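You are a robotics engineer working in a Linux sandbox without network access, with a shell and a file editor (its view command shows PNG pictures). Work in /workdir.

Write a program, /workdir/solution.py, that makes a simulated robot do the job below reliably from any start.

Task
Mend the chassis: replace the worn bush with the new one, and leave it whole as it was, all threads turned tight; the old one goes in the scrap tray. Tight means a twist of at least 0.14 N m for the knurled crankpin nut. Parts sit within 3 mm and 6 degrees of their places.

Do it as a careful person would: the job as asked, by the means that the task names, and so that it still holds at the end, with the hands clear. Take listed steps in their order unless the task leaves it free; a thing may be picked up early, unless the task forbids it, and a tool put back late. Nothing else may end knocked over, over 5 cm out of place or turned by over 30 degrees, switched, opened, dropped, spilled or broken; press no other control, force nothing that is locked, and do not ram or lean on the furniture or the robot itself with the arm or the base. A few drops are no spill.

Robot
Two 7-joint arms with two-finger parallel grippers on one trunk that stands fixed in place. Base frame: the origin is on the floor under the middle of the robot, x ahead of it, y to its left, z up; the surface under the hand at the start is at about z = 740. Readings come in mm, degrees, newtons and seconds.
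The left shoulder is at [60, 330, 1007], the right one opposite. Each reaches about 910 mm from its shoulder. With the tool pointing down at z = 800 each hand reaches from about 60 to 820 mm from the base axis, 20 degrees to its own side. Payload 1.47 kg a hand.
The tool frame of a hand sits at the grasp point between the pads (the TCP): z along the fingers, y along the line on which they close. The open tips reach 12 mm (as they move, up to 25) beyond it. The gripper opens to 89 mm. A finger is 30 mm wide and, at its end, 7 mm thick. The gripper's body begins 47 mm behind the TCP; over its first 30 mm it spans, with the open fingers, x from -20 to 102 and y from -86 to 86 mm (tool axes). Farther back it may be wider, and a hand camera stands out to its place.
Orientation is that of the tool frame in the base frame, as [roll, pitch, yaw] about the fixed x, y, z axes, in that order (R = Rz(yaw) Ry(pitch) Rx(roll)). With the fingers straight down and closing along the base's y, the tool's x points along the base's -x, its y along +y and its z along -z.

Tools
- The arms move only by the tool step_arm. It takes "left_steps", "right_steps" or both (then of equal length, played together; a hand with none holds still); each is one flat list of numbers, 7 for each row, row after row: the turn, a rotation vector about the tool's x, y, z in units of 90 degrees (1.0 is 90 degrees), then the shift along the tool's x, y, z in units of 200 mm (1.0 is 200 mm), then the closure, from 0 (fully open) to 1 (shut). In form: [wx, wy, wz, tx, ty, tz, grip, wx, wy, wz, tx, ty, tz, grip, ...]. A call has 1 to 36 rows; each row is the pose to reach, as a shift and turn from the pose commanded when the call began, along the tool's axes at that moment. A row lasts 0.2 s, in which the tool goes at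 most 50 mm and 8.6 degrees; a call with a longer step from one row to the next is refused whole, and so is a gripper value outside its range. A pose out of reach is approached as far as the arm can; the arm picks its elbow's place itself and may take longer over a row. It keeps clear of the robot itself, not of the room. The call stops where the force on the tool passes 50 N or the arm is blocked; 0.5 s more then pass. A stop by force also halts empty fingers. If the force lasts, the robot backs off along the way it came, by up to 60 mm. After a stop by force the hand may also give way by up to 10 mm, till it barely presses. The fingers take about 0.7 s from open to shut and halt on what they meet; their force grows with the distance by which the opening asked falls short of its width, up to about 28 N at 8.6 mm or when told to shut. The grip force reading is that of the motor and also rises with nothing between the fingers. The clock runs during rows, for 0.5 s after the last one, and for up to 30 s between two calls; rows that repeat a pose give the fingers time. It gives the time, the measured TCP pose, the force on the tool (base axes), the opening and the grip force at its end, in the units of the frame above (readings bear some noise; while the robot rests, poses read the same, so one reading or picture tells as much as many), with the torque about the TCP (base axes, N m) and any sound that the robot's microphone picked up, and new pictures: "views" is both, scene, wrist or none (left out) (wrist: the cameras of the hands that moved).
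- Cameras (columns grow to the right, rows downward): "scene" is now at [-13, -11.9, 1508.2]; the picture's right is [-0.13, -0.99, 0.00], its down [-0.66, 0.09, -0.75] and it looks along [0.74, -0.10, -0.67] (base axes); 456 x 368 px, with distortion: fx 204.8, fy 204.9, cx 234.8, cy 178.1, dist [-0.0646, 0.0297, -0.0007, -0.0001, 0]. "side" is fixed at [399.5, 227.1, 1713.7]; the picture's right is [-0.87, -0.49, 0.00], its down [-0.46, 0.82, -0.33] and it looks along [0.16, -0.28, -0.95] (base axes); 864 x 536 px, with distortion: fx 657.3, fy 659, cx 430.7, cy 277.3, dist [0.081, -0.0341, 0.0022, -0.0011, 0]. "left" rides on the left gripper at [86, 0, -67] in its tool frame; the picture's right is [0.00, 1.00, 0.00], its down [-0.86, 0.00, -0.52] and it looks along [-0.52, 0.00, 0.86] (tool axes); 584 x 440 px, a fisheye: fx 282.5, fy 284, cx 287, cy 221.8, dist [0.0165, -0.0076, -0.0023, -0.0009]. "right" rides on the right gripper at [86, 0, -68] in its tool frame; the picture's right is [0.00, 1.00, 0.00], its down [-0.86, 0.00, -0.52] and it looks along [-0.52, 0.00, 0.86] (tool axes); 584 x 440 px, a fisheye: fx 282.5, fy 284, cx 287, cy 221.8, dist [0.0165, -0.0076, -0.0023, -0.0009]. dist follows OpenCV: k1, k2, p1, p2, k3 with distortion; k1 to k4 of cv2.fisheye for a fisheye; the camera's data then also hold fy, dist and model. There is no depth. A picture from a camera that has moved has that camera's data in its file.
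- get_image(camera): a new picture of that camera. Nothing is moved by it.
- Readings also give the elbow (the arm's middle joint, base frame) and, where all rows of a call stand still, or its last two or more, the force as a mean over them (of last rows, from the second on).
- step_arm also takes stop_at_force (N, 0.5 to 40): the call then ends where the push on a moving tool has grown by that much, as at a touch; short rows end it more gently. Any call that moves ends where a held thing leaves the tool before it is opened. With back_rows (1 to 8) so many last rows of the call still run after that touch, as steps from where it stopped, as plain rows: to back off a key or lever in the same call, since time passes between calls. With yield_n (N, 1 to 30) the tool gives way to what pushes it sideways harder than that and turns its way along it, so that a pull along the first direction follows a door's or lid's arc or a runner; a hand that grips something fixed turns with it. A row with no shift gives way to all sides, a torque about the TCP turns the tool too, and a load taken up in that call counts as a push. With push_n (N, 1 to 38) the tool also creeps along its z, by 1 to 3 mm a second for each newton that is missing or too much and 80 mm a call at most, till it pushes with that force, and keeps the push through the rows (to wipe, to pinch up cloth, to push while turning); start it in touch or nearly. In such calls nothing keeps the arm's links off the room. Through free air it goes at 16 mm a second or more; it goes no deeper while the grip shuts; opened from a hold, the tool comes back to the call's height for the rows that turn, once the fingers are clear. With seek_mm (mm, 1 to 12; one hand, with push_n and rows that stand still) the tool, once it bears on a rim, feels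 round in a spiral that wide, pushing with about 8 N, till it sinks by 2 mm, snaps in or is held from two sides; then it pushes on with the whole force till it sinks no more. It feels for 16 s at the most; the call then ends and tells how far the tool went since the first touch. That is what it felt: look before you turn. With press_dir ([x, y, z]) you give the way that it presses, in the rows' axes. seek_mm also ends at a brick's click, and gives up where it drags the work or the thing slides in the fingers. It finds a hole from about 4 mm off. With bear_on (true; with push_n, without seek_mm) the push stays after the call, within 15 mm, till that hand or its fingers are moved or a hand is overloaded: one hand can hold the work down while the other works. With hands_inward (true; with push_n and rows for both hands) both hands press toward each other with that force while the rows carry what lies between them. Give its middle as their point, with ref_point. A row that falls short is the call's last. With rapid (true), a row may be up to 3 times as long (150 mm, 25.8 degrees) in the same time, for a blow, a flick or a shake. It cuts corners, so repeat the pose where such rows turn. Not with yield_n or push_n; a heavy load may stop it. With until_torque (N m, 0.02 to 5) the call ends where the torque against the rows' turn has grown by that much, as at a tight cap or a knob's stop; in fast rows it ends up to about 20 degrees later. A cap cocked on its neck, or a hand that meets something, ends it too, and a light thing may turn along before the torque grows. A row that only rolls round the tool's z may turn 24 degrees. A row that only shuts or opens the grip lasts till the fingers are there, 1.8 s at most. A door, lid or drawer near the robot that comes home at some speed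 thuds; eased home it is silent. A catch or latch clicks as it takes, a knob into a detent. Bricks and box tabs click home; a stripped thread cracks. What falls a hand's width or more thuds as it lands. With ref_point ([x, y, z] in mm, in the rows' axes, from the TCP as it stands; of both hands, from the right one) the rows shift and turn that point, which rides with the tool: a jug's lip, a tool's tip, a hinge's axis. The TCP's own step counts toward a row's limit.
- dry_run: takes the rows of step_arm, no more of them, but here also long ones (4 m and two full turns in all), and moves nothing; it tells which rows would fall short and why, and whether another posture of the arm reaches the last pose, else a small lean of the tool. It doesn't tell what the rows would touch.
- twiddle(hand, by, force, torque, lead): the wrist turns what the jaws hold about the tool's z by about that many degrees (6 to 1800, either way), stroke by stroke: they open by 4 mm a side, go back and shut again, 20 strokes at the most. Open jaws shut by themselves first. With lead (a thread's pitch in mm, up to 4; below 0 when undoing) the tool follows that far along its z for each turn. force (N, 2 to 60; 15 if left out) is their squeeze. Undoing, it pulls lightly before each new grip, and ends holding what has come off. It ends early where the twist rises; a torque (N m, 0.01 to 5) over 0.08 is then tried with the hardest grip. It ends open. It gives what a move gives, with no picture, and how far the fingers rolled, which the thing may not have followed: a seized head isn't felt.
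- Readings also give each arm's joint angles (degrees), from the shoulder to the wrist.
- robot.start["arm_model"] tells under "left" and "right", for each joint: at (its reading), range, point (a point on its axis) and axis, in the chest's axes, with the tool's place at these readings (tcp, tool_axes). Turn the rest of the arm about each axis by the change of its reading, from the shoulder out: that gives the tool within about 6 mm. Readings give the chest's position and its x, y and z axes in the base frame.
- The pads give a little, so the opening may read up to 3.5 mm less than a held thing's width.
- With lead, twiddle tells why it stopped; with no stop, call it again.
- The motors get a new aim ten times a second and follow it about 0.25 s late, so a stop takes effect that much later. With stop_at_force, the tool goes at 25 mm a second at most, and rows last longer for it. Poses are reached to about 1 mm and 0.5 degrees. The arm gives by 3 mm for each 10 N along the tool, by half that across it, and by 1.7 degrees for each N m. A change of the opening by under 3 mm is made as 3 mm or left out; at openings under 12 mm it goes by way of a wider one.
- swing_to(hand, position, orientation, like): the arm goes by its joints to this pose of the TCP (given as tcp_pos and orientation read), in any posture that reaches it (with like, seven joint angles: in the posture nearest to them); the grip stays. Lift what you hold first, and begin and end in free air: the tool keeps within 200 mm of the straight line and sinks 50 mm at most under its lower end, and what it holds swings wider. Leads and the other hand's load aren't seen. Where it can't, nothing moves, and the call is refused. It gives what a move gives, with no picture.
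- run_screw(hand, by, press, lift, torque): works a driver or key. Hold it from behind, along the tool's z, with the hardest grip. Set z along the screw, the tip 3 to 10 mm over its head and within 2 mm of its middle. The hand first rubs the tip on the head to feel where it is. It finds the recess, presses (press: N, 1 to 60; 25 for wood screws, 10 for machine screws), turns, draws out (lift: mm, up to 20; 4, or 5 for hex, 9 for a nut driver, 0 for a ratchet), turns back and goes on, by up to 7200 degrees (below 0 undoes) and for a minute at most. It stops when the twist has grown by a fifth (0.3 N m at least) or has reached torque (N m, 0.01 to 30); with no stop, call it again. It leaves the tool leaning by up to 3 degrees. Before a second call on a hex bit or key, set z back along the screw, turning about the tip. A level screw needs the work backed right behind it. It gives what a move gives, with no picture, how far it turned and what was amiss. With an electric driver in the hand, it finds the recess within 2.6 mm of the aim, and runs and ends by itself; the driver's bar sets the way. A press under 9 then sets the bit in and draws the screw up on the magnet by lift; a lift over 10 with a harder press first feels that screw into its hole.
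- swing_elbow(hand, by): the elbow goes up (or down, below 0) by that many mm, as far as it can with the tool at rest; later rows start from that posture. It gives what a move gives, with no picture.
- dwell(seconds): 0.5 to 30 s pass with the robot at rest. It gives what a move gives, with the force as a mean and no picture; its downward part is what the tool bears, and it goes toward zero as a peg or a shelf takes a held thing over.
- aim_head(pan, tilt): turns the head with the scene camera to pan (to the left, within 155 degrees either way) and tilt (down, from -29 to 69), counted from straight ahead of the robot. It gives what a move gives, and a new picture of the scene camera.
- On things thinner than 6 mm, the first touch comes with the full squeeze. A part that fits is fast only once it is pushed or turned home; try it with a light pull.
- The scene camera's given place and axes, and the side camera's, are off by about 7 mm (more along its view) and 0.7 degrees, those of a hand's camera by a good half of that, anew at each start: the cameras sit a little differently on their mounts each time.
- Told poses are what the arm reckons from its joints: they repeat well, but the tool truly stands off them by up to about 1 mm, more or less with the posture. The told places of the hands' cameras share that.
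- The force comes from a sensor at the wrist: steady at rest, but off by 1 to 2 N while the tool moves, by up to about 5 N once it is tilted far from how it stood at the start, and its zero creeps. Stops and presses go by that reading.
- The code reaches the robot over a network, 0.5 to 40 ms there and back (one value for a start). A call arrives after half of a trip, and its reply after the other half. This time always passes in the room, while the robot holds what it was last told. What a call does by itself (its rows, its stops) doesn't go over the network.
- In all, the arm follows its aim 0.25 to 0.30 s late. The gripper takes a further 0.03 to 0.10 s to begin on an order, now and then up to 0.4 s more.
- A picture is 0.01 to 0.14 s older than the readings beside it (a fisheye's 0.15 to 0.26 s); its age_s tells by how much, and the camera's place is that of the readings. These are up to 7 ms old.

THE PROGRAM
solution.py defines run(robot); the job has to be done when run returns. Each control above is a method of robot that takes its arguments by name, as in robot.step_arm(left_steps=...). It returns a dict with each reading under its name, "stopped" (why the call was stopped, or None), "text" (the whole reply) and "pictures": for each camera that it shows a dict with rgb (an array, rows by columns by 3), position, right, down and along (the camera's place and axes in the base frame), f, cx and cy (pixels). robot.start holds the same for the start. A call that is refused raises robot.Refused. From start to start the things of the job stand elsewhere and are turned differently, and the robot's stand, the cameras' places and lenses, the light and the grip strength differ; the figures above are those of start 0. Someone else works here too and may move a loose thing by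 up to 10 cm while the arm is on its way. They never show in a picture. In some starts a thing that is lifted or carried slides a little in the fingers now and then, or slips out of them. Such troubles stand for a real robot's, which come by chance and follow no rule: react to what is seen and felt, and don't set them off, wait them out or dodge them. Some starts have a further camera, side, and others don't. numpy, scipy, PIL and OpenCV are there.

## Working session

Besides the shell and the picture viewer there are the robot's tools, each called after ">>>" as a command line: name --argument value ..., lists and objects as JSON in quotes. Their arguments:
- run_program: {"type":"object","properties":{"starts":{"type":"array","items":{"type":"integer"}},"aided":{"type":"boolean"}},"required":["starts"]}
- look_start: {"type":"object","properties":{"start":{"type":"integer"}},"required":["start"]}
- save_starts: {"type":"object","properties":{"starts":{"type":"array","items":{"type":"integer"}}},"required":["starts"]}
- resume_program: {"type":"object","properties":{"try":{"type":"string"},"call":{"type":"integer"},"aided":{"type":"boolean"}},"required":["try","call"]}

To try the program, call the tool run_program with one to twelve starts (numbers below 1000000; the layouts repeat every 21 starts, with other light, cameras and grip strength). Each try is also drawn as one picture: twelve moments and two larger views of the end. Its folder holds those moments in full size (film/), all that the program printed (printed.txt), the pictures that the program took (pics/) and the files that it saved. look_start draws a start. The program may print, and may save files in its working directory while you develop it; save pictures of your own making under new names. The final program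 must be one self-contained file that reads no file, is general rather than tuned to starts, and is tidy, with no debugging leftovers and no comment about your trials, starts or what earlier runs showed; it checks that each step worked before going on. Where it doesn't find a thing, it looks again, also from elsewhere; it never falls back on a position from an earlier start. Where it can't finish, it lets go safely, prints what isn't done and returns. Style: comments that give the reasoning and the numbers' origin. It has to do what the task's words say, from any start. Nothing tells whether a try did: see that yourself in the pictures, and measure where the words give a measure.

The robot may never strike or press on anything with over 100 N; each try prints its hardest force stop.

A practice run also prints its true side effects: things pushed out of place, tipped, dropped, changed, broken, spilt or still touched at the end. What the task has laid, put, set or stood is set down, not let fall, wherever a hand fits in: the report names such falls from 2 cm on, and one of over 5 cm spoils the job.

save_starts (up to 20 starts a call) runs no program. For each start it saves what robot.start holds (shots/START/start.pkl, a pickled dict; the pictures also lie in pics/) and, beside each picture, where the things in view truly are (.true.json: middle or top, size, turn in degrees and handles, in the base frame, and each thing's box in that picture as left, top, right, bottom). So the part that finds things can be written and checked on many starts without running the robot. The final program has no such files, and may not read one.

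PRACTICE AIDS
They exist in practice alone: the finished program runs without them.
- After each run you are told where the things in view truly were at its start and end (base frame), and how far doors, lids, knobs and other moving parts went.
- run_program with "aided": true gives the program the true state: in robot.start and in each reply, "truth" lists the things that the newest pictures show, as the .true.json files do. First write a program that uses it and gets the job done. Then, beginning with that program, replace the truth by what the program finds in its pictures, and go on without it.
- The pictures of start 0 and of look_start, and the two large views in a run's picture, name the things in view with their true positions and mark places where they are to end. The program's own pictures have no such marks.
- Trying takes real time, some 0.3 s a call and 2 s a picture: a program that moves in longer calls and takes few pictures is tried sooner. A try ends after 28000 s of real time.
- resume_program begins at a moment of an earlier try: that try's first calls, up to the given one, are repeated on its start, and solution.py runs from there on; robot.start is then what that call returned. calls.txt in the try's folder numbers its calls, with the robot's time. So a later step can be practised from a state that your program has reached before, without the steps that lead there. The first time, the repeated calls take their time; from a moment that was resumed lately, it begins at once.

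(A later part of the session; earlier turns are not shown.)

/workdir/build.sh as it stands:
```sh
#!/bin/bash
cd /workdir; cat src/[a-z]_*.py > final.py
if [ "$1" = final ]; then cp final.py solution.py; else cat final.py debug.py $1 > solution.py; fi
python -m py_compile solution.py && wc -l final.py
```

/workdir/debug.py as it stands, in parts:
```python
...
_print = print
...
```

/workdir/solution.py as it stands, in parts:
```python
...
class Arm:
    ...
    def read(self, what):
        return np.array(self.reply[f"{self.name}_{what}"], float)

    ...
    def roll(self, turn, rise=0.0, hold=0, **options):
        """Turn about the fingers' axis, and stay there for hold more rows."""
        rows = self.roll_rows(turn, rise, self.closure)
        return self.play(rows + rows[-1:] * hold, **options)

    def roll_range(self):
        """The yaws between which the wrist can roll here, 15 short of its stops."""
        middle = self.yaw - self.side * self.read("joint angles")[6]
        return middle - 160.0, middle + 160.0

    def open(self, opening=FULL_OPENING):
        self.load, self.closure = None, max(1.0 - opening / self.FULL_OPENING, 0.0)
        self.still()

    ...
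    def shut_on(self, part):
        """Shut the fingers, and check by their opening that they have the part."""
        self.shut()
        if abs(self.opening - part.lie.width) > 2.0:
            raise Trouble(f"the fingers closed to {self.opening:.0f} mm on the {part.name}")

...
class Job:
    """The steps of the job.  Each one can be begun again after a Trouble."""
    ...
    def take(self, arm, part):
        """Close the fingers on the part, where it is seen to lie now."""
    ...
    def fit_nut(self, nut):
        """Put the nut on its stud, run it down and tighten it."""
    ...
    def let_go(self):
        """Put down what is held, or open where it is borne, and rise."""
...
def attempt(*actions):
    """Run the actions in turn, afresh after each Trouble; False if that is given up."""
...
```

>>> run_program --starts '[20,41,50,51,52,53,54,55,60,61,1003,1012]' --aided false

```text
start 20: the program ran to its end; ended at 661 s after 341 calls; force stops 0; side effects: none; picture: runs/026_start20/film.png
truly, at the start (base frame, mm): new bush middle [495.0, 289.0, 747.0], turned -88.0 degrees; crankpin bush middle [609.0, -20.0, 808.0], turned -90.0 degrees; short coupling rod middle [609.0, 80.0, 810.0], turned -90.0 degrees; knurled crankpin nut middle [609.0, 180.0, 822.0], turned -90.0 degrees; knurled crankpin nut middle [609.0, -20.0, 822.0], turned -90.0 degrees; worn bush middle [609.0, 180.0, 808.0], turned -90.0 degrees; tray top [538.0, -225.0, 744.0], turned -105.0 degrees; scrap tray middle [538.0, -225.0, 754.0], turned -105.0 degrees
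truly, at the end (base frame, mm): new bush middle [609.0, 180.0, 808.0], turned -97.0 degrees; crankpin bush middle [609.0, -20.0, 808.0], turned -95.0 degrees; short coupling rod middle [609.0, 80.0, 810.0], turned -90.0 degrees; knurled crankpin nut middle [609.0, 180.0, 822.0], turned 12.0 degrees; knurled crankpin nut middle [609.0, -20.0, 822.0], turned -30.0 degrees; worn bush middle [547.0, -219.0, 751.0], turned -139.0 degrees; tray top [538.0, -225.0, 744.0], turned -105.0 degrees; scrap tray middle [538.0, -225.0, 754.0], turned -105.0 degrees; fire bar middle [395.0, -537.0, 764.0], turned 0.0 degrees; fire bar middle [395.0, -570.0, 764.0], turned 0.0 degrees; fire bar middle [395.0, -603.0, 764.0], turned 0.0 degrees; chassis leaflet middle [851.0, 150.0, 873.0], turned -95.0 degrees; fire bar middle [395.0, -636.0, 764.0], turned 0.0 degrees; fire bar middle [395.0, -669.0, 764.0], turned 0.0 degrees
Trouble: the rod slipped from the fingers.
Trouble: the rod slipped from the fingers.
The chassis is mended.

start 41: the program ran to its end; ended at 604 s after 295 calls; force stops 0; side effects: none; picture: runs/026_start41/film.png
truly, at the start (base frame, mm): new bush middle [495.0, 289.0, 747.0], turned -88.0 degrees; crankpin bush middle [609.0, -20.0, 808.0], turned -90.0 degrees; short coupling rod middle [609.0, 80.0, 810.0], turned -90.0 degrees; knurled crankpin nut middle [609.0, 180.0, 822.0], turned -90.0 degrees; knurled crankpin nut middle [609.0, -20.0, 822.0], turned -90.0 degrees; worn bush middle [609.0, 180.0, 808.0], turned -90.0 degrees; tray top [538.0, -225.0, 744.0], turned -105.0 degrees; scrap tray middle [538.0, -225.0, 754.0], turned -105.0 degrees
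truly, at the end (base frame, mm): new bush middle [609.0, 180.0, 808.0], turned -98.0 degrees; crankpin bush middle [609.0, -20.0, 808.0], turned -90.0 degrees; short coupling rod middle [610.0, 80.0, 810.0], turned -90.0 degrees; knurled crankpin nut middle [609.0, 180.0, 822.0], turned 14.0 degrees; knurled crankpin nut middle [609.0, -20.0, 822.0], turned -37.0 degrees; worn bush middle [548.0, -219.0, 751.0], turned -136.0 degrees; tray top [538.0, -225.0, 744.0], turned -105.0 degrees; scrap tray middle [538.0, -225.0, 754.0], turned -105.0 degrees; fire bar middle [395.0, -537.0, 764.0], turned 0.0 degrees; fire bar middle [395.0, -570.0, 764.0], turned 0.0 degrees; fire bar middle [395.0, -603.0, 764.0], turned 0.0 degrees; chassis leaflet middle [851.0, 150.0, 873.0], turned -95.0 degrees; fire bar middle [395.0, -636.0, 764.0], turned 0.0 degrees; fire bar middle [395.0, -669.0, 764.0], turned 0.0 degrees
The chassis is mended.

start 50: the program ran to its end; ended at 625 s after 313 calls; force stops 0; side effects: none; picture: runs/026_start50/film.png
truly, at the start (base frame, mm): new bush middle [523.0, 308.0, 747.0], turned 137.0 degrees; crankpin bush middle [609.0, -20.0, 808.0], turned -90.0 degrees; short coupling rod middle [609.0, 80.0, 810.0], turned -90.0 degrees; knurled crankpin nut middle [609.0, 180.0, 822.0], turned -90.0 degrees; knurled crankpin nut middle [609.0, -20.0, 822.0], turned -90.0 degrees; worn bush middle [609.0, 180.0, 808.0], turned -90.0 degrees; tray top [600.0, -283.0, 744.0], turned -87.0 degrees; fire bar middle [395.0, -570.0, 764.0], turned 0.0 degrees; fire bar middle [395.0, -537.0, 764.0], turned 0.0 degrees; fire bar middle [395.0, -603.0, 764.0], turned 0.0 degrees; fire bar middle [395.0, -636.0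, 764.0], turned 0.0 degrees; fire bar middle [395.0, -669.0, 764.0], turned 0.0 degrees; ashpan middle [401.0, -805.0, 765.0], turned -90.0 degrees
truly, at the end (base frame, mm): new bush middle [609.0, 180.0, 808.0], turned 126.0 degrees; crankpin bush middle [609.0, -20.0, 808.0], turned -91.0 degrees; short coupling rod middle [610.0, 80.0, 810.0], turned -90.0 degrees; knurled crankpin nut middle [609.0, 180.0, 822.0], turned 14.0 degrees; knurled crankpin nut middle [609.0, -20.0, 822.0], turned -33.0 degrees; worn bush middle [602.0, -287.0, 751.0], turned -146.0 degrees; tray top [600.0, -283.0, 744.0], turned -87.0 degrees; scrap tray middle [600.0, -283.0, 754.0], turned -87.0 degrees; fire bar middle [395.0, -537.0, 764.0], turned 0.0 degrees; fire bar middle [395.0, -570.0, 764.0], turned 0.0 degrees; fire bar middle [395.0, -603.0, 764.0], turned 0.0 degrees; fire bar middle [395.0, -636.0, 764.0], turned 0.0 degrees; fire bar middle [395.0, -669.0, 764.0], turned 0.0 degrees
Trouble: the new bush does not show under the fingers.
The chassis is mended.

start 51: the program ran to its end; ended at 593 s after 296 calls; force stops 0; side effects: none; picture: runs/026_start51/film.png
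truly, at the start (base frame, mm): new bush middle [602.0, 143.0, 747.0], turned 6.0 degrees; crankpin bush middle [659.0, -20.0, 808.0], turned -90.0 degrees; short coupling rod middle [659.0, 80.0, 810.0], turned -90.0 degrees; knurled crankpin nut middle [659.0, 180.0, 822.0], turned -90.0 degrees; knurled crankpin nut middle [659.0, -20.0, 822.0], turned -90.0 degrees; worn bush middle [659.0, 180.0, 808.0], turned -90.0 degrees; tray top [635.0, -241.0, 744.0], turned -90.0 degrees
truly, at the end (base frame, mm): new bush middle [659.0, 180.0, 808.0], turned 11.0 degrees; crankpin bush middle [659.0, -20.0, 808.0], turned -90.0 degrees; short coupling rod middle [660.0, 80.0, 810.0], turned -90.0 degrees; knurled crankpin nut middle [659.0, 180.0, 822.0], turned 20.0 degrees; knurled crankpin nut middle [659.0, -20.0, 822.0], turned -34.0 degrees; worn bush middle [635.0, -242.0, 751.0], turned -134.0 degrees; tray top [635.0, -241.0, 744.0], turned -90.0 degrees; scrap tray middle [635.0, -241.0, 754.0], turned -90.0 degrees; fire bar middle [445.0, -537.0, 764.0], turned 0.0 degrees; fire bar middle [445.0, -570.0, 764.0], turned 0.0 degrees; fire bar middle [445.0, -603.0, 764.0], turned 0.0 degrees; fire bar middle [445.0, -636.0, 764.0], turned 0.0 degrees; fire bar middle [445.0, -669.0, 764.0], turned 0.0 degrees; chassis leaflet middle [907.0, 174.0, 873.0], turned -98.0 degrees
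The chassis is mended.

start 52: the program ran to its end; ended at 614 s after 306 calls; force stops 0; side effects: none; picture: runs/026_start52/film.png
truly, at the start (base frame, mm): new bush middle [514.0, 281.0, 747.0], turned -166.0 degrees; crankpin bush middle [609.0, 30.0, 808.0], turned -90.0 degrees; short coupling rod middle [609.0, 130.0, 810.0], turned -90.0 degrees; knurled crankpin nut middle [609.0, 230.0, 822.0], turned -90.0 degrees; knurled crankpin nut middle [609.0, 30.0, 822.0], turned -90.0 degrees; worn bush middle [609.0, 230.0, 808.0], turned -90.0 degrees; tray top [627.0, -177.0, 744.0], turned -74.0 degrees; scrap tray middle [627.0, -177.0, 754.0], turned -74.0 degrees
truly, at the end (base frame, mm): new bush middle [609.0, 230.0, 808.0], turned -171.0 degrees; crankpin bush middle [609.0, 30.0, 808.0], turned -90.0 degrees; short coupling rod middle [610.0, 130.0, 810.0], turned -90.0 degrees; knurled crankpin nut middle [609.0, 230.0, 822.0], turned 19.0 degrees; knurled crankpin nut middle [609.0, 30.0, 822.0], turned 23.0 degrees; worn bush middle [631.0, -176.0, 751.0], turned -134.0 degrees; tray top [627.0, -177.0, 744.0], turned -74.0 degrees; fire bar middle [395.0, -487.0, 764.0], turned 0.0 degrees; scrap tray middle [627.0, -177.0, 754.0], turned -74.0 degrees; fire bar middle [395.0, -520.0, 764.0], turned 0.0 degrees; fire bar middle [395.0, -553.0, 764.0], turned 0.0 degrees; chassis leaflet middle [832.0, 191.0, 873.0], turned -94.0 degrees; fire bar middle [395.0, -586.0, 764.0], turned 0.0 degrees; fire bar middle [395.0, -619.0, 764.0], turned 0.0 degrees
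The chassis is mended.

start 53: the program ran to its end; ended at 647 s after 324 calls; force stops 0; side effects: none; picture: runs/026_start53/film.png
truly, at the start (base frame, mm): new bush middle [560.0, 259.0, 747.0], turned 90.0 degrees; crankpin bush middle [659.0, -20.0, 808.0], turned -90.0 degrees; short coupling rod middle [659.0, 80.0, 810.0], turned -90.0 degrees; knurled crankpin nut middle [659.0, 180.0, 822.0], turned -90.0 degrees; knurled crankpin nut middle [659.0, -20.0, 822.0], turned -90.0 degrees; worn bush middle [659.0, 180.0, 808.0], turned -90.0 degrees; tray top [590.0, -198.0, 744.0], turned -52.0 degrees; scrap tray middle [590.0, -198.0, 754.0], turned -52.0 degrees
truly, at the end (base frame, mm): new bush middle [659.0, 180.0, 808.0], turned 84.0 degrees; crankpin bush middle [659.0, -20.0, 808.0], turned -91.0 degrees; short coupling rod middle [659.0, 80.0, 810.0], turned -90.0 degrees; knurled crankpin nut middle [659.0, 180.0, 822.0], turned 14.0 degrees; knurled crankpin nut middle [659.0, -20.0, 822.0], turned -39.0 degrees; worn bush middle [593.0, -199.0, 751.0], turned -123.0 degrees; tray top [590.0, -198.0, 744.0], turned -52.0 degrees; scrap tray middle [590.0, -198.0, 754.0], turned -52.0 degrees; fire bar middle [445.0, -537.0, 764.0], turned 0.0 degrees; fire bar middle [445.0, -570.0, 764.0], turned 0.0 degrees; fire bar middle [445.0, -603.0, 764.0], turned 0.0 degrees; fire bar middle [445.0, -636.0, 764.0], turned 0.0 degrees; fire bar middle [445.0, -669.0, 764.0], turned 0.0 degrees; chassis leaflet middle [938.0, 206.0, 873.0], turned -89.0 degrees
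Trouble: the worn bush does not show under the fingers.
The chassis is mended.

start 54: the program ran to its end; ended at 568 s after 281 calls; force stops 0; side effects: none; picture: runs/026_start54/film.png
truly, at the start (base frame, mm): new bush middle [458.0, 263.0, 747.0], turned -75.0 degrees; crankpin bush middle [609.0, -120.0, 808.0], turned -90.0 degrees; short coupling rod middle [609.0, -20.0, 810.0], turned -90.0 degrees; knurled crankpin nut middle [609.0, 80.0, 822.0], turned -90.0 degrees; knurled crankpin nut middle [609.0, -120.0, 822.0], turned -90.0 degrees; worn bush middle [609.0, 80.0, 808.0], turned -90.0 degrees; tray top [593.0, -336.0, 744.0], turned -81.0 degrees; scrap tray middle [593.0, -336.0, 754.0], turned -81.0 degrees
truly, at the end (base frame, mm): new bush middle [609.0, 80.0, 808.0], turned -89.0 degrees; crankpin bush middle [609.0, -120.0, 808.0], turned -91.0 degrees; short coupling rod middle [609.0, -20.0, 810.0], turned -90.0 degrees; knurled crankpin nut middle [609.0, 80.0, 822.0], turned 24.0 degrees; knurled crankpin nut middle [609.0, -120.0, 822.0], turned -33.0 degrees; worn bush middle [595.0, -339.0, 751.0], turned -128.0 degrees; tray top [594.0, -336.0, 744.0], turned -81.0 degrees; scrap tray middle [594.0, -336.0, 754.0], turned -81.0 degrees; fire bar middle [395.0, -637.0, 764.0], turned 0.0 degrees; chassis leaflet middle [859.0, -120.0, 873.0], turned -93.0 degrees; fire bar middle [395.0, -670.0, 764.0], turned 0.0 degrees
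The chassis is mended.

start 55: the program ran to its end; ended at 605 s after 302 calls; force stops 0; side effects: none; picture: runs/026_start55/film.png
truly, at the start (base frame, mm): new bush middle [708.0, 363.0, 747.0], turned 107.0 degrees; crankpin bush middle [659.0, -70.0, 808.0], turned -90.0 degrees; short coupling rod middle [659.0, 30.0, 810.0], turned -90.0 degrees; knurled crankpin nut middle [659.0, 130.0, 822.0], turned -90.0 degrees; knurled crankpin nut middle [659.0, -70.0, 822.0], turned -90.0 degrees; worn bush middle [659.0, 130.0, 808.0], turned -90.0 degrees; tray top [647.0, -265.0, 744.0], turned -74.0 degrees; scrap tray middle [647.0, -265.0, 754.0], turned -74.0 degrees
truly, at the end (base frame, mm): new bush middle [659.0, 130.0, 808.0], turned 85.0 degrees; crankpin bush middle [659.0, -70.0, 808.0], turned -90.0 degrees; short coupling rod middle [659.0, 30.0, 810.0], turned -90.0 degrees; knurled crankpin nut middle [659.0, 130.0, 822.0], turned 7.0 degrees; knurled crankpin nut middle [659.0, -70.0, 822.0], turned -37.0 degrees; worn bush middle [649.0, -266.0, 751.0], turned -134.0 degrees; tray top [647.0, -265.0, 744.0], turned -74.0 degrees; scrap tray middle [647.0, -265.0, 754.0], turned -74.0 degrees; fire bar middle [445.0, -587.0, 764.0], turned 0.0 degrees; fire bar middle [445.0, -620.0, 764.0], turned 0.0 degrees; fire bar middle [445.0, -653.0, 764.0], turned 0.0 degrees; fire bar middle [445.0, -686.0, 764.0], turned 0.0 degrees
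The chassis is mended.

start 60: the program ran to its end; ended at 633 s after 307 calls; force stops 0; side effects: none; picture: runs/026_start60/film.png
truly, at the start (base frame, mm): new bush middle [539.0, 335.0, 747.0], turned 25.0 degrees; crankpin bush middle [659.0, 30.0, 808.0], turned -90.0 degrees; short coupling rod middle [659.0, 130.0, 810.0], turned -90.0 degrees; knurled crankpin nut middle [659.0, 230.0, 822.0], turned -90.0 degrees; knurled crankpin nut middle [659.0, 30.0, 822.0], turned -90.0 degrees; worn bush middle [659.0, 230.0, 808.0], turned -90.0 degrees; tray top [714.0, -222.0, 744.0], turned -52.0 degrees; scrap tray middle [714.0, -222.0, 754.0], turned -52.0 degrees
truly, at the end (base frame, mm): new bush middle [659.0, 230.0, 808.0], turned 15.0 degrees; crankpin bush middle [659.0, 30.0, 808.0], turned -90.0 degrees; short coupling rod middle [659.0, 130.0, 810.0], turned -90.0 degrees; knurled crankpin nut middle [659.0, 230.0, 822.0], turned 20.0 degrees; knurled crankpin nut middle [659.0, 30.0, 822.0], turned 25.0 degrees; worn bush middle [718.0, -223.0, 751.0], turned -140.0 degrees; tray top [714.0, -222.0, 744.0], turned -52.0 degrees; fire bar middle [445.0, -487.0, 764.0], turned 0.0 degrees; fire bar middle [445.0, -520.0, 764.0], turned 0.0 degrees; scrap tray middle [714.0, -222.0, 754.0], turned -52.0 degrees; fire bar middle [445.0, -553.0, 764.0], turned 0.0 degrees; fire bar middle [445.0, -586.0, 764.0], turned 0.0 degrees; fire bar middle [445.0, -619.0, 764.0], turned 0.0 degrees; chassis leaflet middle [877.0, 214.0, 873.0], turned -89.0 degrees
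The chassis is mended.

start 61: the program ran to its end; ended at 580 s after 287 calls; force stops 0; side effects: none; picture: runs/026_start61/film.png
truly, at the start (base frame, mm): new bush middle [510.0, 388.0, 747.0], turned 178.0 degrees; crankpin bush middle [609.0, -20.0, 808.0], turned -90.0 degrees; short coupling rod middle [609.0, 80.0, 810.0], turned -90.0 degrees; knurled crankpin nut middle [609.0, 180.0, 822.0], turned -90.0 degrees; knurled crankpin nut middle [609.0, -20.0, 822.0], turned -90.0 degrees; worn bush middle [609.0, 180.0, 808.0], turned -90.0 degrees; tray top [499.0, -103.0, 744.0], turned -91.0 degrees; scrap tray middle [499.0, -103.0, 754.0], turned -91.0 degrees
truly, at the end (base frame, mm): new bush middle [609.0, 180.0, 808.0], turned 156.0 degrees; crankpin bush middle [609.0, -20.0, 808.0], turned -90.0 degrees; short coupling rod middle [609.0, 80.0, 810.0], turned -90.0 degrees; knurled crankpin nut middle [609.0, 180.0, 822.0], turned 13.0 degrees; knurled crankpin nut middle [609.0, -20.0, 822.0], turned -35.0 degrees; worn bush middle [504.0, -107.0, 751.0], turned -119.0 degrees; tray top [499.0, -103.0, 744.0], turned -91.0 degrees; fire bar middle [395.0, -537.0, 764.0], turned 0.0 degrees; fire bar middle [395.0, -570.0, 764.0], turned 0.0 degrees; scrap tray middle [499.0, -103.0, 754.0], turned -91.0 degrees; fire bar middle [395.0, -603.0, 764.0], turned 0.0 degrees; fire bar middle [395.0, -636.0, 764.0], turned 0.0 degrees; chassis leaflet middle [862.0, 121.0, 873.0], turned -83.0 degrees; fire bar middle [395.0, -669.0, 764.0], turned 0.0 degrees
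The chassis is mended.

start 1003: the program ran to its end; ended at 631 s after 322 calls; force stops 0; side effects: none; picture: runs/026_start1003/film.png
truly, at the start (base frame, mm): new bush middle [430.0, 271.0, 747.0], turned -168.0 degrees; crankpin bush middle [609.0, -70.0, 808.0], turned -90.0 degrees; short coupling rod middle [609.0, 30.0, 810.0], turned -90.0 degrees; knurled crankpin nut middle [609.0, 130.0, 822.0], turned -90.0 degrees; knurled crankpin nut middle [609.0, -70.0, 822.0], turned -90.0 degrees; worn bush middle [609.0, 130.0, 808.0], turned -90.0 degrees; tray top [514.0, -303.0, 744.0], turned -117.0 degrees; scrap tray middle [514.0, -303.0, 754.0], turned -117.0 degrees
truly, at the end (base frame, mm): new bush middle [609.0, 130.0, 808.0], turned -179.0 degrees; crankpin bush middle [609.0, -70.0, 808.0], turned -89.0 degrees; short coupling rod middle [609.0, 29.0, 810.0], turned -90.0 degrees; knurled crankpin nut middle [609.0, 130.0, 822.0], turned -144.0 degrees; knurled crankpin nut middle [609.0, -70.0, 822.0], turned -28.0 degrees; worn bush middle [514.0, -305.0, 751.0], turned -136.0 degrees; tray top [514.0, -303.0, 744.0], turned -117.0 degrees; scrap tray middle [514.0, -303.0, 754.0], turned -117.0 degrees; fire bar middle [395.0, -587.0, 764.0], turned 0.0 degrees; fire bar middle [395.0, -620.0, 764.0], turned 0.0 degrees; fire bar middle [395.0, -653.0, 764.0], turned 0.0 degrees; fire bar middle [395.0, -686.0, 764.0], turned 0.0 degrees
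Trouble: the left nut slipped from the fingers.
The chassis is mended.

start 1012: the program ran to its end; ended at 586 s after 289 calls; force stops 0; side effects: none; picture: runs/026_start1012/film.png
truly, at the start (base frame, mm): new bush middle [506.0, 106.0, 747.0], turned -176.0 degrees; crankpin bush middle [609.0, -20.0, 808.0], turned -90.0 degrees; short coupling rod middle [609.0, 80.0, 810.0], turned -90.0 degrees; knurled crankpin nut middle [609.0, 180.0, 822.0], turned -90.0 degrees; knurled crankpin nut middle [609.0, -20.0, 822.0], turned -90.0 degrees; worn bush middle [609.0, 180.0, 808.0], turned -90.0 degrees; tray top [495.0, -251.0, 744.0], turned -91.0 degrees; scrap tray middle [495.0, -251.0, 754.0], turned -91.0 degrees
truly, at the end (base frame, mm): new bush middle [609.0, 180.0, 808.0], turned -168.0 degrees; crankpin bush middle [609.0, -20.0, 808.0], turned -90.0 degrees; short coupling rod middle [609.0, 80.0, 810.0], turned -90.0 degrees; knurled crankpin nut middle [609.0, 180.0, 822.0], turned 13.0 degrees; knurled crankpin nut middle [609.0, -20.0, 822.0], turned -35.0 degrees; worn bush middle [498.0, -254.0, 751.0], turned -139.0 degrees; tray top [495.0, -251.0, 744.0], turned -91.0 degrees; scrap tray middle [495.0, -251.0, 754.0], turned -91.0 degrees; fire bar middle [395.0, -537.0, 764.0], turned 0.0 degrees; fire bar middle [395.0, -570.0, 764.0], turned 0.0 degrees; chassis leaflet middle [860.0, 176.0, 873.0], turned -92.0 degrees; fire bar middle [395.0, -603.0, 764.0], turned 0.0 degrees; fire bar middle [395.0, -636.0, 764.0], turned 0.0 degrees; fire bar middle [395.0, -669.0, 764.0], turned 0.0 degrees
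The chassis is mended.
```

View /workdir/runs/026_start20/film.png

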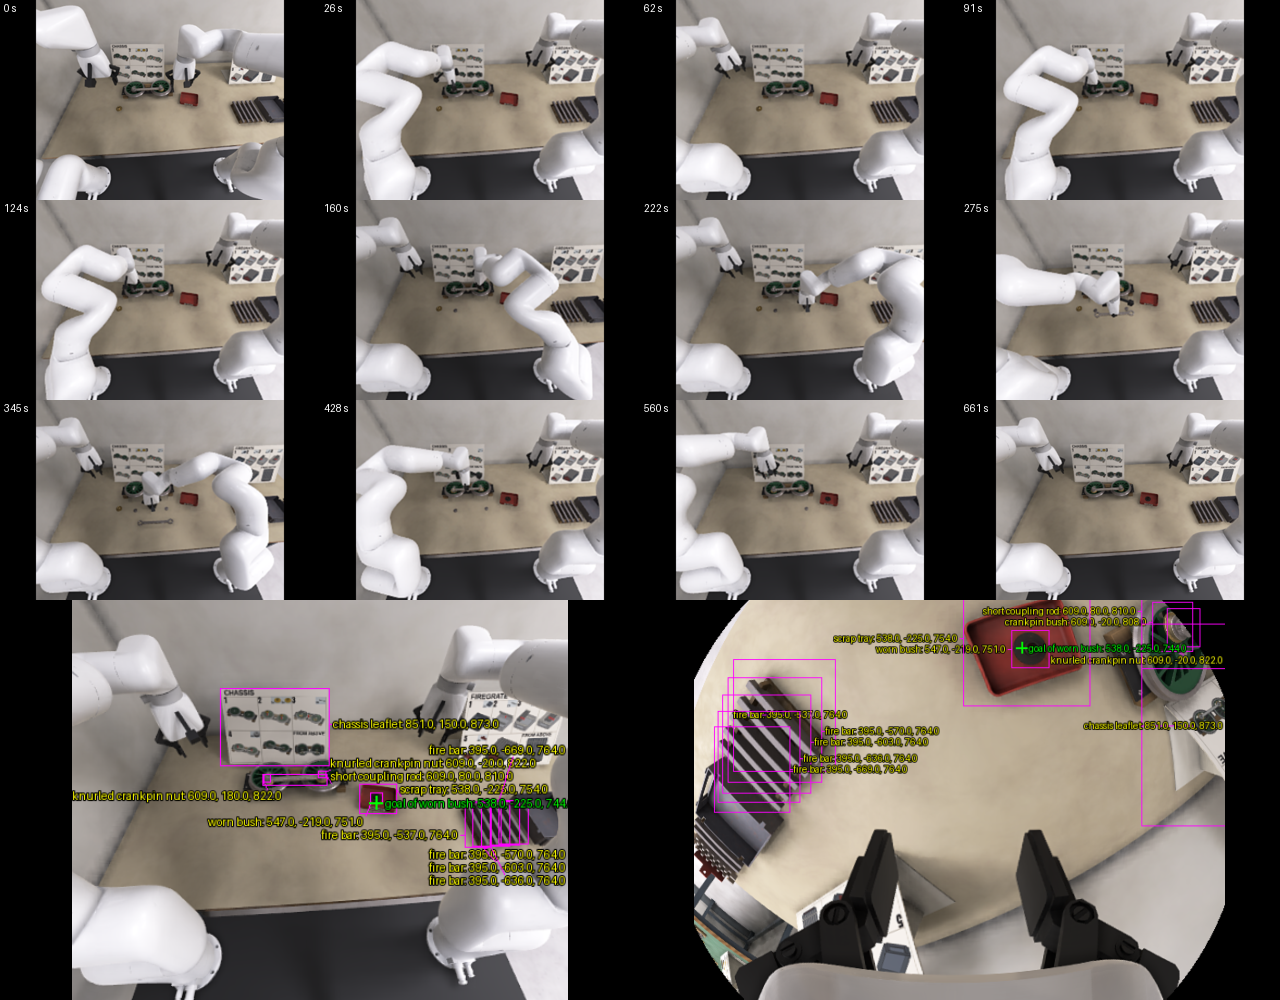

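```bash
cd /workdir; tail -22 runs/026_start20/calls.txt | cut -c1-260; ls runs/026_start20 runs/026_start20/pics | head -30
```

```text
320 619.7 s step_arm
321 623.1 s step_arm
322 628.1 s step_arm
323 632.2 s step_arm
324 636.9 s step_arm
325 639.7 s step_arm
326 641.4 s step_arm
327 643.4 s step_arm
328 644.3 s step_arm
329 645.5 s step_arm
330 646.6 s step_arm
331 647.8 s step_arm
332 649.0 s step_arm
333 650.1 s step_arm
334 651.1 s step_arm
335 652.6 s step_arm
336 655.1 s step_arm
337 655.9 s step_arm
338 656.8 s step_arm
339 657.5 s step_arm
340 658.8 s step_arm
341 660.8 s swing_to
runs/026_start20:
calls.txt
film
film.png
pics
printed.txt
solution.py

runs/026_start20/pics:
000_left.json
000_left.png
000_right.json
000_right.png
000_scene.json
000_scene.png
000_side.json
000_side.png
006_left.json
006_left.png
010_left.json
010_left.png
012_left.json
012_left.png
015_left.json
015_left.png
017_left.json
017_left.png
019_left.json
019_left.png
022_left.json
```

```bash
cd /workdir && cp solution.py final_v1.py && cat > x6.py <<'E'

def breakaway(job, nut, label):
    arm = nut.arm
    job.take(arm, nut)
    arm.open(36.0); arm.roll(np.mean(arm.roll_range()) - 30.0 - arm.yaw, hold=1)
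    idle = arm.read("moment")[2]; arm.shut_on(nut); tw = []
    for _ in range(14):
        arm.roll(2.0, hold=2); tw.append(round(float(idle - arm.read("moment")[2]), 2))
    _print(label, nut.name, 'loosening twist', tw)
    job.let_go()

def run(robot):
    job = Job(robot)
    steps = list(job.steps())
    while steps and attempt(job.let_go, job.find_again, steps[0][1]):
        if steps.pop(0)[0] == "measuring the chassis":
            breakaway(job, job.nuts[0], 'before')
    _print('left over', [n for n, _ in steps])
    for nut in job.nuts:
        breakaway(job, nut, 'after')
        job.fit_nut(nut)
    attempt(job.let_go, *(arm.retire for arm in job.arms))
E
./build.sh x6.py
```

```text
1387 final.py
```

>>> run_program --starts '[2001,2002,2003,2004,2005,2006]' --aided true

```text
start 2001: the program ran to its end; ended at 751 s after 416 calls; force stops 0; side effects: none; picture: runs/027_start2001/film.png
truly, at the start (base frame, mm): new bush middle [661.0, 297.0, 747.0], turned -176.0 degrees; crankpin bush middle [609.0, -70.0, 808.0], turned -90.0 degrees; short coupling rod middle [609.0, 30.0, 810.0], turned -90.0 degrees; knurled crankpin nut middle [609.0, 130.0, 822.0], turned -90.0 degrees; knurled crankpin nut middle [609.0, -70.0, 822.0], turned -90.0 degrees; worn bush middle [609.0, 130.0, 808.0], turned -90.0 degrees; tray top [697.0, -333.0, 744.0], turned -121.0 degrees
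truly, at the end (base frame, mm): new bush middle [609.0, 130.0, 808.0], turned 168.0 degrees; crankpin bush middle [609.0, -70.0, 808.0], turned -90.0 degrees; short coupling rod middle [609.0, 30.0, 810.0], turned -90.0 degrees; knurled crankpin nut middle [609.0, 130.0, 822.0], turned 42.0 degrees; knurled crankpin nut middle [609.0, -70.0, 822.0], turned -29.0 degrees; worn bush middle [698.0, -332.0, 751.0], turned -143.0 degrees; tray top [697.0, -333.0, 744.0], turned -121.0 degrees; scrap tray middle [697.0, -333.0, 754.0], turned -121.0 degrees; fire bar middle [395.0, -587.0, 764.0], turned 0.0 degrees; fire bar middle [395.0, -620.0, 764.0], turned 0.0 degrees; fire bar middle [395.0, -653.0, 764.0], turned 0.0 degrees; fire bar middle [395.0, -686.0, 764.0], turned 0.0 degrees
before left nut loosening twist [0.23, 0.15, 0.22, 0.23, 0.23, 0.26, 0.21, 0.22, 0.2, 0.14, 0.15, 0.14, 0.1, 0.09]
left over []
after left nut loosening twist [0.24, 0.22, 0.21, 0.18, 0.17, 0.13, 0.11, 0.1, 0.06, 0.06, 0.04, 0.02, 0.01, 0.0]
after right nut loosening twist [0.21, 0.21, 0.2, 0.21, 0.19, 0.19, 0.17, 0.13, 0.12, 0.1, 0.09, 0.08, 0.05, 0.03]

start 2002: the program ran to its end; ended at 1025 s after 588 calls; force stops 0; side effects: none; picture: runs/027_start2002/film.png
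truly, at the start (base frame, mm): new bush middle [605.0, 230.0, 747.0], turned -33.0 degrees; crankpin bush middle [609.0, -170.0, 808.0], turned -90.0 degrees; short coupling rod middle [609.0, -70.0, 810.0], turned -90.0 degrees; knurled crankpin nut middle [609.0, 30.0, 822.0], turned -90.0 degrees; knurled crankpin nut middle [609.0, -170.0, 822.0], turned -90.0 degrees; worn bush middle [609.0, 30.0, 808.0], turned -90.0 degrees; tray top [567.0, -349.0, 744.0], turned -93.0 degrees; scrap tray middle [567.0, -349.0, 754.0], turned -93.0 degrees
truly, at the end (base frame, mm): new bush middle [609.0, 30.0, 808.0], turned -51.0 degrees; crankpin bush middle [610.0, -170.0, 808.0], turned -93.0 degrees; short coupling rod middle [610.0, -70.0, 810.0], turned -90.0 degrees; knurled crankpin nut middle [609.0, 30.0, 822.0], turned 10.0 degrees; knurled crankpin nut middle [609.0, -170.0, 822.0], turned -36.0 degrees; worn bush middle [570.0, -351.0, 751.0], turned -127.0 degrees; tray top [567.0, -349.0, 744.0], turned -93.0 degrees; scrap tray middle [567.0, -349.0, 754.0], turned -93.0 degrees; chassis leaflet middle [847.0, -156.0, 873.0], turned -94.0 degrees; fire bar middle [395.0, -687.0, 764.0], turned 0.0 degrees
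before left nut loosening twist [0.2, 0.2, 0.22, 0.22, 0.23, 0.23, 0.2, 0.15, 0.14, 0.13, 0.11, 0.1, 0.08, 0.05]
[135] Trouble: the rod slipped from the fingers.
[285] Trouble: the left nut had to be turned over.
[326] Trouble: the fingers closed to 0 mm on the left nut.
[381] Trouble: the left nut had to be turned over.
left over []
after left nut loosening twist [0.23, 0.22, 0.2, 0.18, 0.14, 0.16, 0.15, 0.12, 0.11, 0.07, 0.06, 0.05, 0.02, 0.01]
after right nut loosening twist [0.22, 0.19, 0.23, 0.19, 0.22, 0.22, 0.2, 0.18, 0.13, 0.13, 0.11, 0.11, 0.07, 0.08]

start 2003: the program ran to its end; ended at 850 s after 476 calls; force stops 0; side effects: none; picture: runs/027_start2003/film.png
truly, at the start (base frame, mm): new bush middle [523.0, 308.0, 747.0], turned 137.0 degrees; crankpin bush middle [609.0, -20.0, 808.0], turned -90.0 degrees; short coupling rod middle [609.0, 80.0, 810.0], turned -90.0 degrees; knurled crankpin nut middle [609.0, 180.0, 822.0], turned -90.0 degrees; knurled crankpin nut middle [609.0, -20.0, 822.0], turned -90.0 degrees; worn bush middle [609.0, 180.0, 808.0], turned -90.0 degrees; tray top [600.0, -283.0, 744.0], turned -87.0 degrees; scrap tray middle [600.0, -283.0, 754.0], turned -87.0 degrees
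truly, at the end (base frame, mm): new bush middle [609.0, 181.0, 808.0], turned 125.0 degrees; crankpin bush middle [609.0, -19.0, 808.0], turned -90.0 degrees; short coupling rod middle [609.0, 81.0, 810.0], turned -90.0 degrees; knurled crankpin nut middle [609.0, 180.0, 822.0], turned 54.0 degrees; knurled crankpin nut middle [609.0, -20.0, 822.0], turned -36.0 degrees; worn bush middle [603.0, -283.0, 751.0], turned -148.0 degrees; tray top [600.0, -283.0, 744.0], turned -87.0 degrees; scrap tray middle [600.0, -283.0, 754.0], turned -87.0 degrees; fire bar middle [395.0, -537.0, 764.0], turned 0.0 degrees; fire bar middle [395.0, -570.0, 764.0], turned 0.0 degrees; fire bar middle [395.0, -603.0, 764.0], turned 0.0 degrees; fire bar middle [395.0, -636.0, 764.0], turned 0.0 degrees; fire bar middle [395.0, -669.0, 764.0], turned 0.0 degrees
before left nut loosening twist [0.24, 0.2, 0.24, 0.24, 0.18, 0.18, 0.16, 0.18, 0.15, 0.11, 0.11, 0.07, 0.06, 0.04]
[132] Trouble: the rod slipped from the fingers.
[237] Trouble: the rod slipped from the fingers.
[261] Trouble: the rod has shifted in the fingers.
[262] Trouble: the left hand fell short of [390.  30. 875.]: out of reach.
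left over []
after left nut loosening twist [0.2, 0.24, 0.22, 0.21, 0.17, 0.15, 0.14, 0.11, 0.09, 0.07, 0.06, 0.03, 0.03, 0.01]
after right nut loosening twist [0.23, 0.24, 0.26, 0.24, 0.24, 0.21, 0.2, 0.17, 0.17, 0.16, 0.11, 0.09, 0.09, 0.07]

start 2004: the program ran to its end; ended at 763 s after 417 calls; force stops 0; side effects: none; picture: runs/027_start2004/film.png
truly, at the start (base frame, mm): new bush middle [602.0, 142.0, 747.0], turned 6.0 degrees; crankpin bush middle [659.0, -20.0, 808.0], turned -90.0 degrees; short coupling rod middle [659.0, 80.0, 810.0], turned -90.0 degrees; knurled crankpin nut middle [659.0, 180.0, 822.0], turned -90.0 degrees; knurled crankpin nut middle [659.0, -20.0, 822.0], turned -90.0 degrees; worn bush middle [659.0, 180.0, 808.0], turned -90.0 degrees; tray top [635.0, -241.0, 744.0], turned -90.0 degrees; scrap tray middle [635.0, -241.0, 754.0], turned -90.0 degrees
truly, at the end (base frame, mm): new bush middle [659.0, 180.0, 808.0], turned 10.0 degrees; crankpin bush middle [659.0, -20.0, 808.0], turned -90.0 degrees; short coupling rod middle [659.0, 81.0, 810.0], turned -90.0 degrees; knurled crankpin nut middle [659.0, 180.0, 822.0], turned 49.0 degrees; knurled crankpin nut middle [659.0, -20.0, 822.0], turned -35.0 degrees; worn bush middle [638.0, -243.0, 751.0], turned -136.0 degrees; tray top [635.0, -241.0, 744.0], turned -90.0 degrees; scrap tray middle [635.0, -241.0, 754.0], turned -90.0 degrees; fire bar middle [445.0, -537.0, 764.0], turned 0.0 degrees; fire bar middle [445.0, -570.0, 764.0], turned 0.0 degrees; fire bar middle [445.0, -603.0, 764.0], turned 0.0 degrees; fire bar middle [445.0, -636.0, 764.0], turned 0.0 degrees; fire bar middle [445.0, -669.0, 764.0], turned 0.0 degrees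; chassis leaflet middle [907.0, 174.0, 873.0], turned -98.0 degrees
before left nut loosening twist [0.24, 0.2, 0.22, 0.21, 0.2, 0.16, 0.17, 0.15, 0.12, 0.1, 0.09, 0.05, 0.04, 0.02]
left over []
after left nut loosening twist [0.21, 0.24, 0.22, 0.2, 0.21, 0.14, 0.18, 0.15, 0.11, 0.09, 0.1, 0.08, 0.05, 0.03]
after right nut loosening twist [0.2, 0.23, 0.24, 0.23, 0.24, 0.24, 0.21, 0.16, 0.17, 0.14, 0.13, 0.11, 0.09, 0.06]

start 2005: the program ran to its end; ended at 840 s after 473 calls; force stops 0; side effects: none; picture: runs/027_start2005/film.png
truly, at the start (base frame, mm): new bush middle [514.0, 281.0, 747.0], turned -166.0 degrees; crankpin bush middle [609.0, 30.0, 808.0], turned -90.0 degrees; short coupling rod middle [609.0, 130.0, 810.0], turned -90.0 degrees; knurled crankpin nut middle [609.0, 230.0, 822.0], turned -90.0 degrees; knurled crankpin nut middle [609.0, 30.0, 822.0], turned -90.0 degrees; worn bush middle [609.0, 230.0, 808.0], turned -90.0 degrees; tray top [627.0, -176.0, 744.0], turned -74.0 degrees
truly, at the end (base frame, mm): new bush middle [609.0, 230.0, 808.0], turned -169.0 degrees; crankpin bush middle [609.0, 31.0, 808.0], turned -90.0 degrees; short coupling rod middle [609.0, 130.0, 810.0], turned -90.0 degrees; knurled crankpin nut middle [609.0, 230.0, 822.0], turned 167.0 degrees; knurled crankpin nut middle [609.0, 30.0, 822.0], turned 24.0 degrees; worn bush middle [630.0, -178.0, 751.0], turned -138.0 degrees; tray top [627.0, -176.0, 744.0], turned -74.0 degrees; fire bar middle [395.0, -487.0, 764.0], turned 0.0 degrees; scrap tray middle [627.0, -176.0, 754.0], turned -74.0 degrees; fire bar middle [395.0, -520.0, 764.0], turned 0.0 degrees; fire bar middle [395.0, -553.0, 764.0], turned 0.0 degrees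; chassis leaflet middle [832.0, 191.0, 873.0], turned -94.0 degrees; fire bar middle [395.0, -586.0, 764.0], turned 0.0 degrees; fire bar middle [395.0, -619.0, 764.0], turned 0.0 degrees
before left nut loosening twist [0.24, 0.22, 0.23, 0.24, 0.23, 0.18, 0.14, 0.11, 0.13, 0.11, 0.1, 0.06, 0.06, 0.04]
[99] Trouble: the left nut slipped from the fingers.
[284] Trouble: the left nut had to be turned over.
left over []
after left nut loosening twist [0.23, 0.22, 0.22, 0.22, 0.21, 0.19, 0.17, 0.15, 0.13, 0.12, 0.02, 0.09, 0.07, 0.04]
after right nut loosening twist [0.17, 0.17, 0.19, 0.21, 0.21, 0.23, 0.22, 0.21, 0.23, 0.17, 0.18, 0.17, 0.13, 0.12]

start 2006: the program ran to its end; ended at 762 s after 411 calls; force stops 0; side effects: none; picture: runs/027_start2006/film.png
truly, at the start (base frame, mm): new bush middle [560.0, 259.0, 747.0], turned 90.0 degrees; crankpin bush middle [659.0, -20.0, 808.0], turned -90.0 degrees; short coupling rod middle [659.0, 80.0, 810.0], turned -90.0 degrees; knurled crankpin nut middle [659.0, 180.0, 822.0], turned -90.0 degrees; knurled crankpin nut middle [659.0, -20.0, 822.0], turned -90.0 degrees; worn bush middle [659.0, 180.0, 808.0], turned -90.0 degrees; tray top [590.0, -198.0, 744.0], turned -52.0 degrees; scrap tray middle [590.0, -198.0, 754.0], turned -52.0 degrees
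truly, at the end (base frame, mm): new bush middle [659.0, 180.0, 808.0], turned 85.0 degrees; crankpin bush middle [659.0, -20.0, 808.0], turned -90.0 degrees; short coupling rod middle [659.0, 79.0, 810.0], turned -90.0 degrees; knurled crankpin nut middle [659.0, 180.0, 822.0], turned 50.0 degrees; knurled crankpin nut middle [659.0, -20.0, 822.0], turned -30.0 degrees; worn bush middle [596.0, -199.0, 751.0], turned -132.0 degrees; tray top [590.0, -198.0, 744.0], turned -52.0 degrees; scrap tray middle [590.0, -198.0, 754.0], turned -52.0 degrees; fire bar middle [445.0, -537.0, 764.0], turned 0.0 degrees; fire bar middle [445.0, -570.0, 764.0], turned 0.0 degrees; fire bar middle [445.0, -603.0, 764.0], turned 0.0 degrees; fire bar middle [445.0, -636.0, 764.0], turned 0.0 degrees; fire bar middle [445.0, -669.0, 764.0], turned 0.0 degrees; chassis leaflet middle [938.0, 206.0, 873.0], turned -89.0 degrees
before left nut loosening twist [0.21, 0.23, 0.23, 0.21, 0.18, 0.2, 0.17, 0.15, 0.12, 0.12, 0.09, 0.07, 0.04, 0.05]
left over []
after left nut loosening twist [0.24, 0.22, 0.23, 0.22, 0.2, 0.16, 0.17, 0.17, 0.13, 0.12, 0.09, 0.08, 0.06, 0.03]
after right nut loosening twist [0.2, 0.23, 0.2, 0.25, 0.26, 0.22, 0.16, 0.17, 0.17, 0.16, 0.14, 0.1, 0.1, 0.08]
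```

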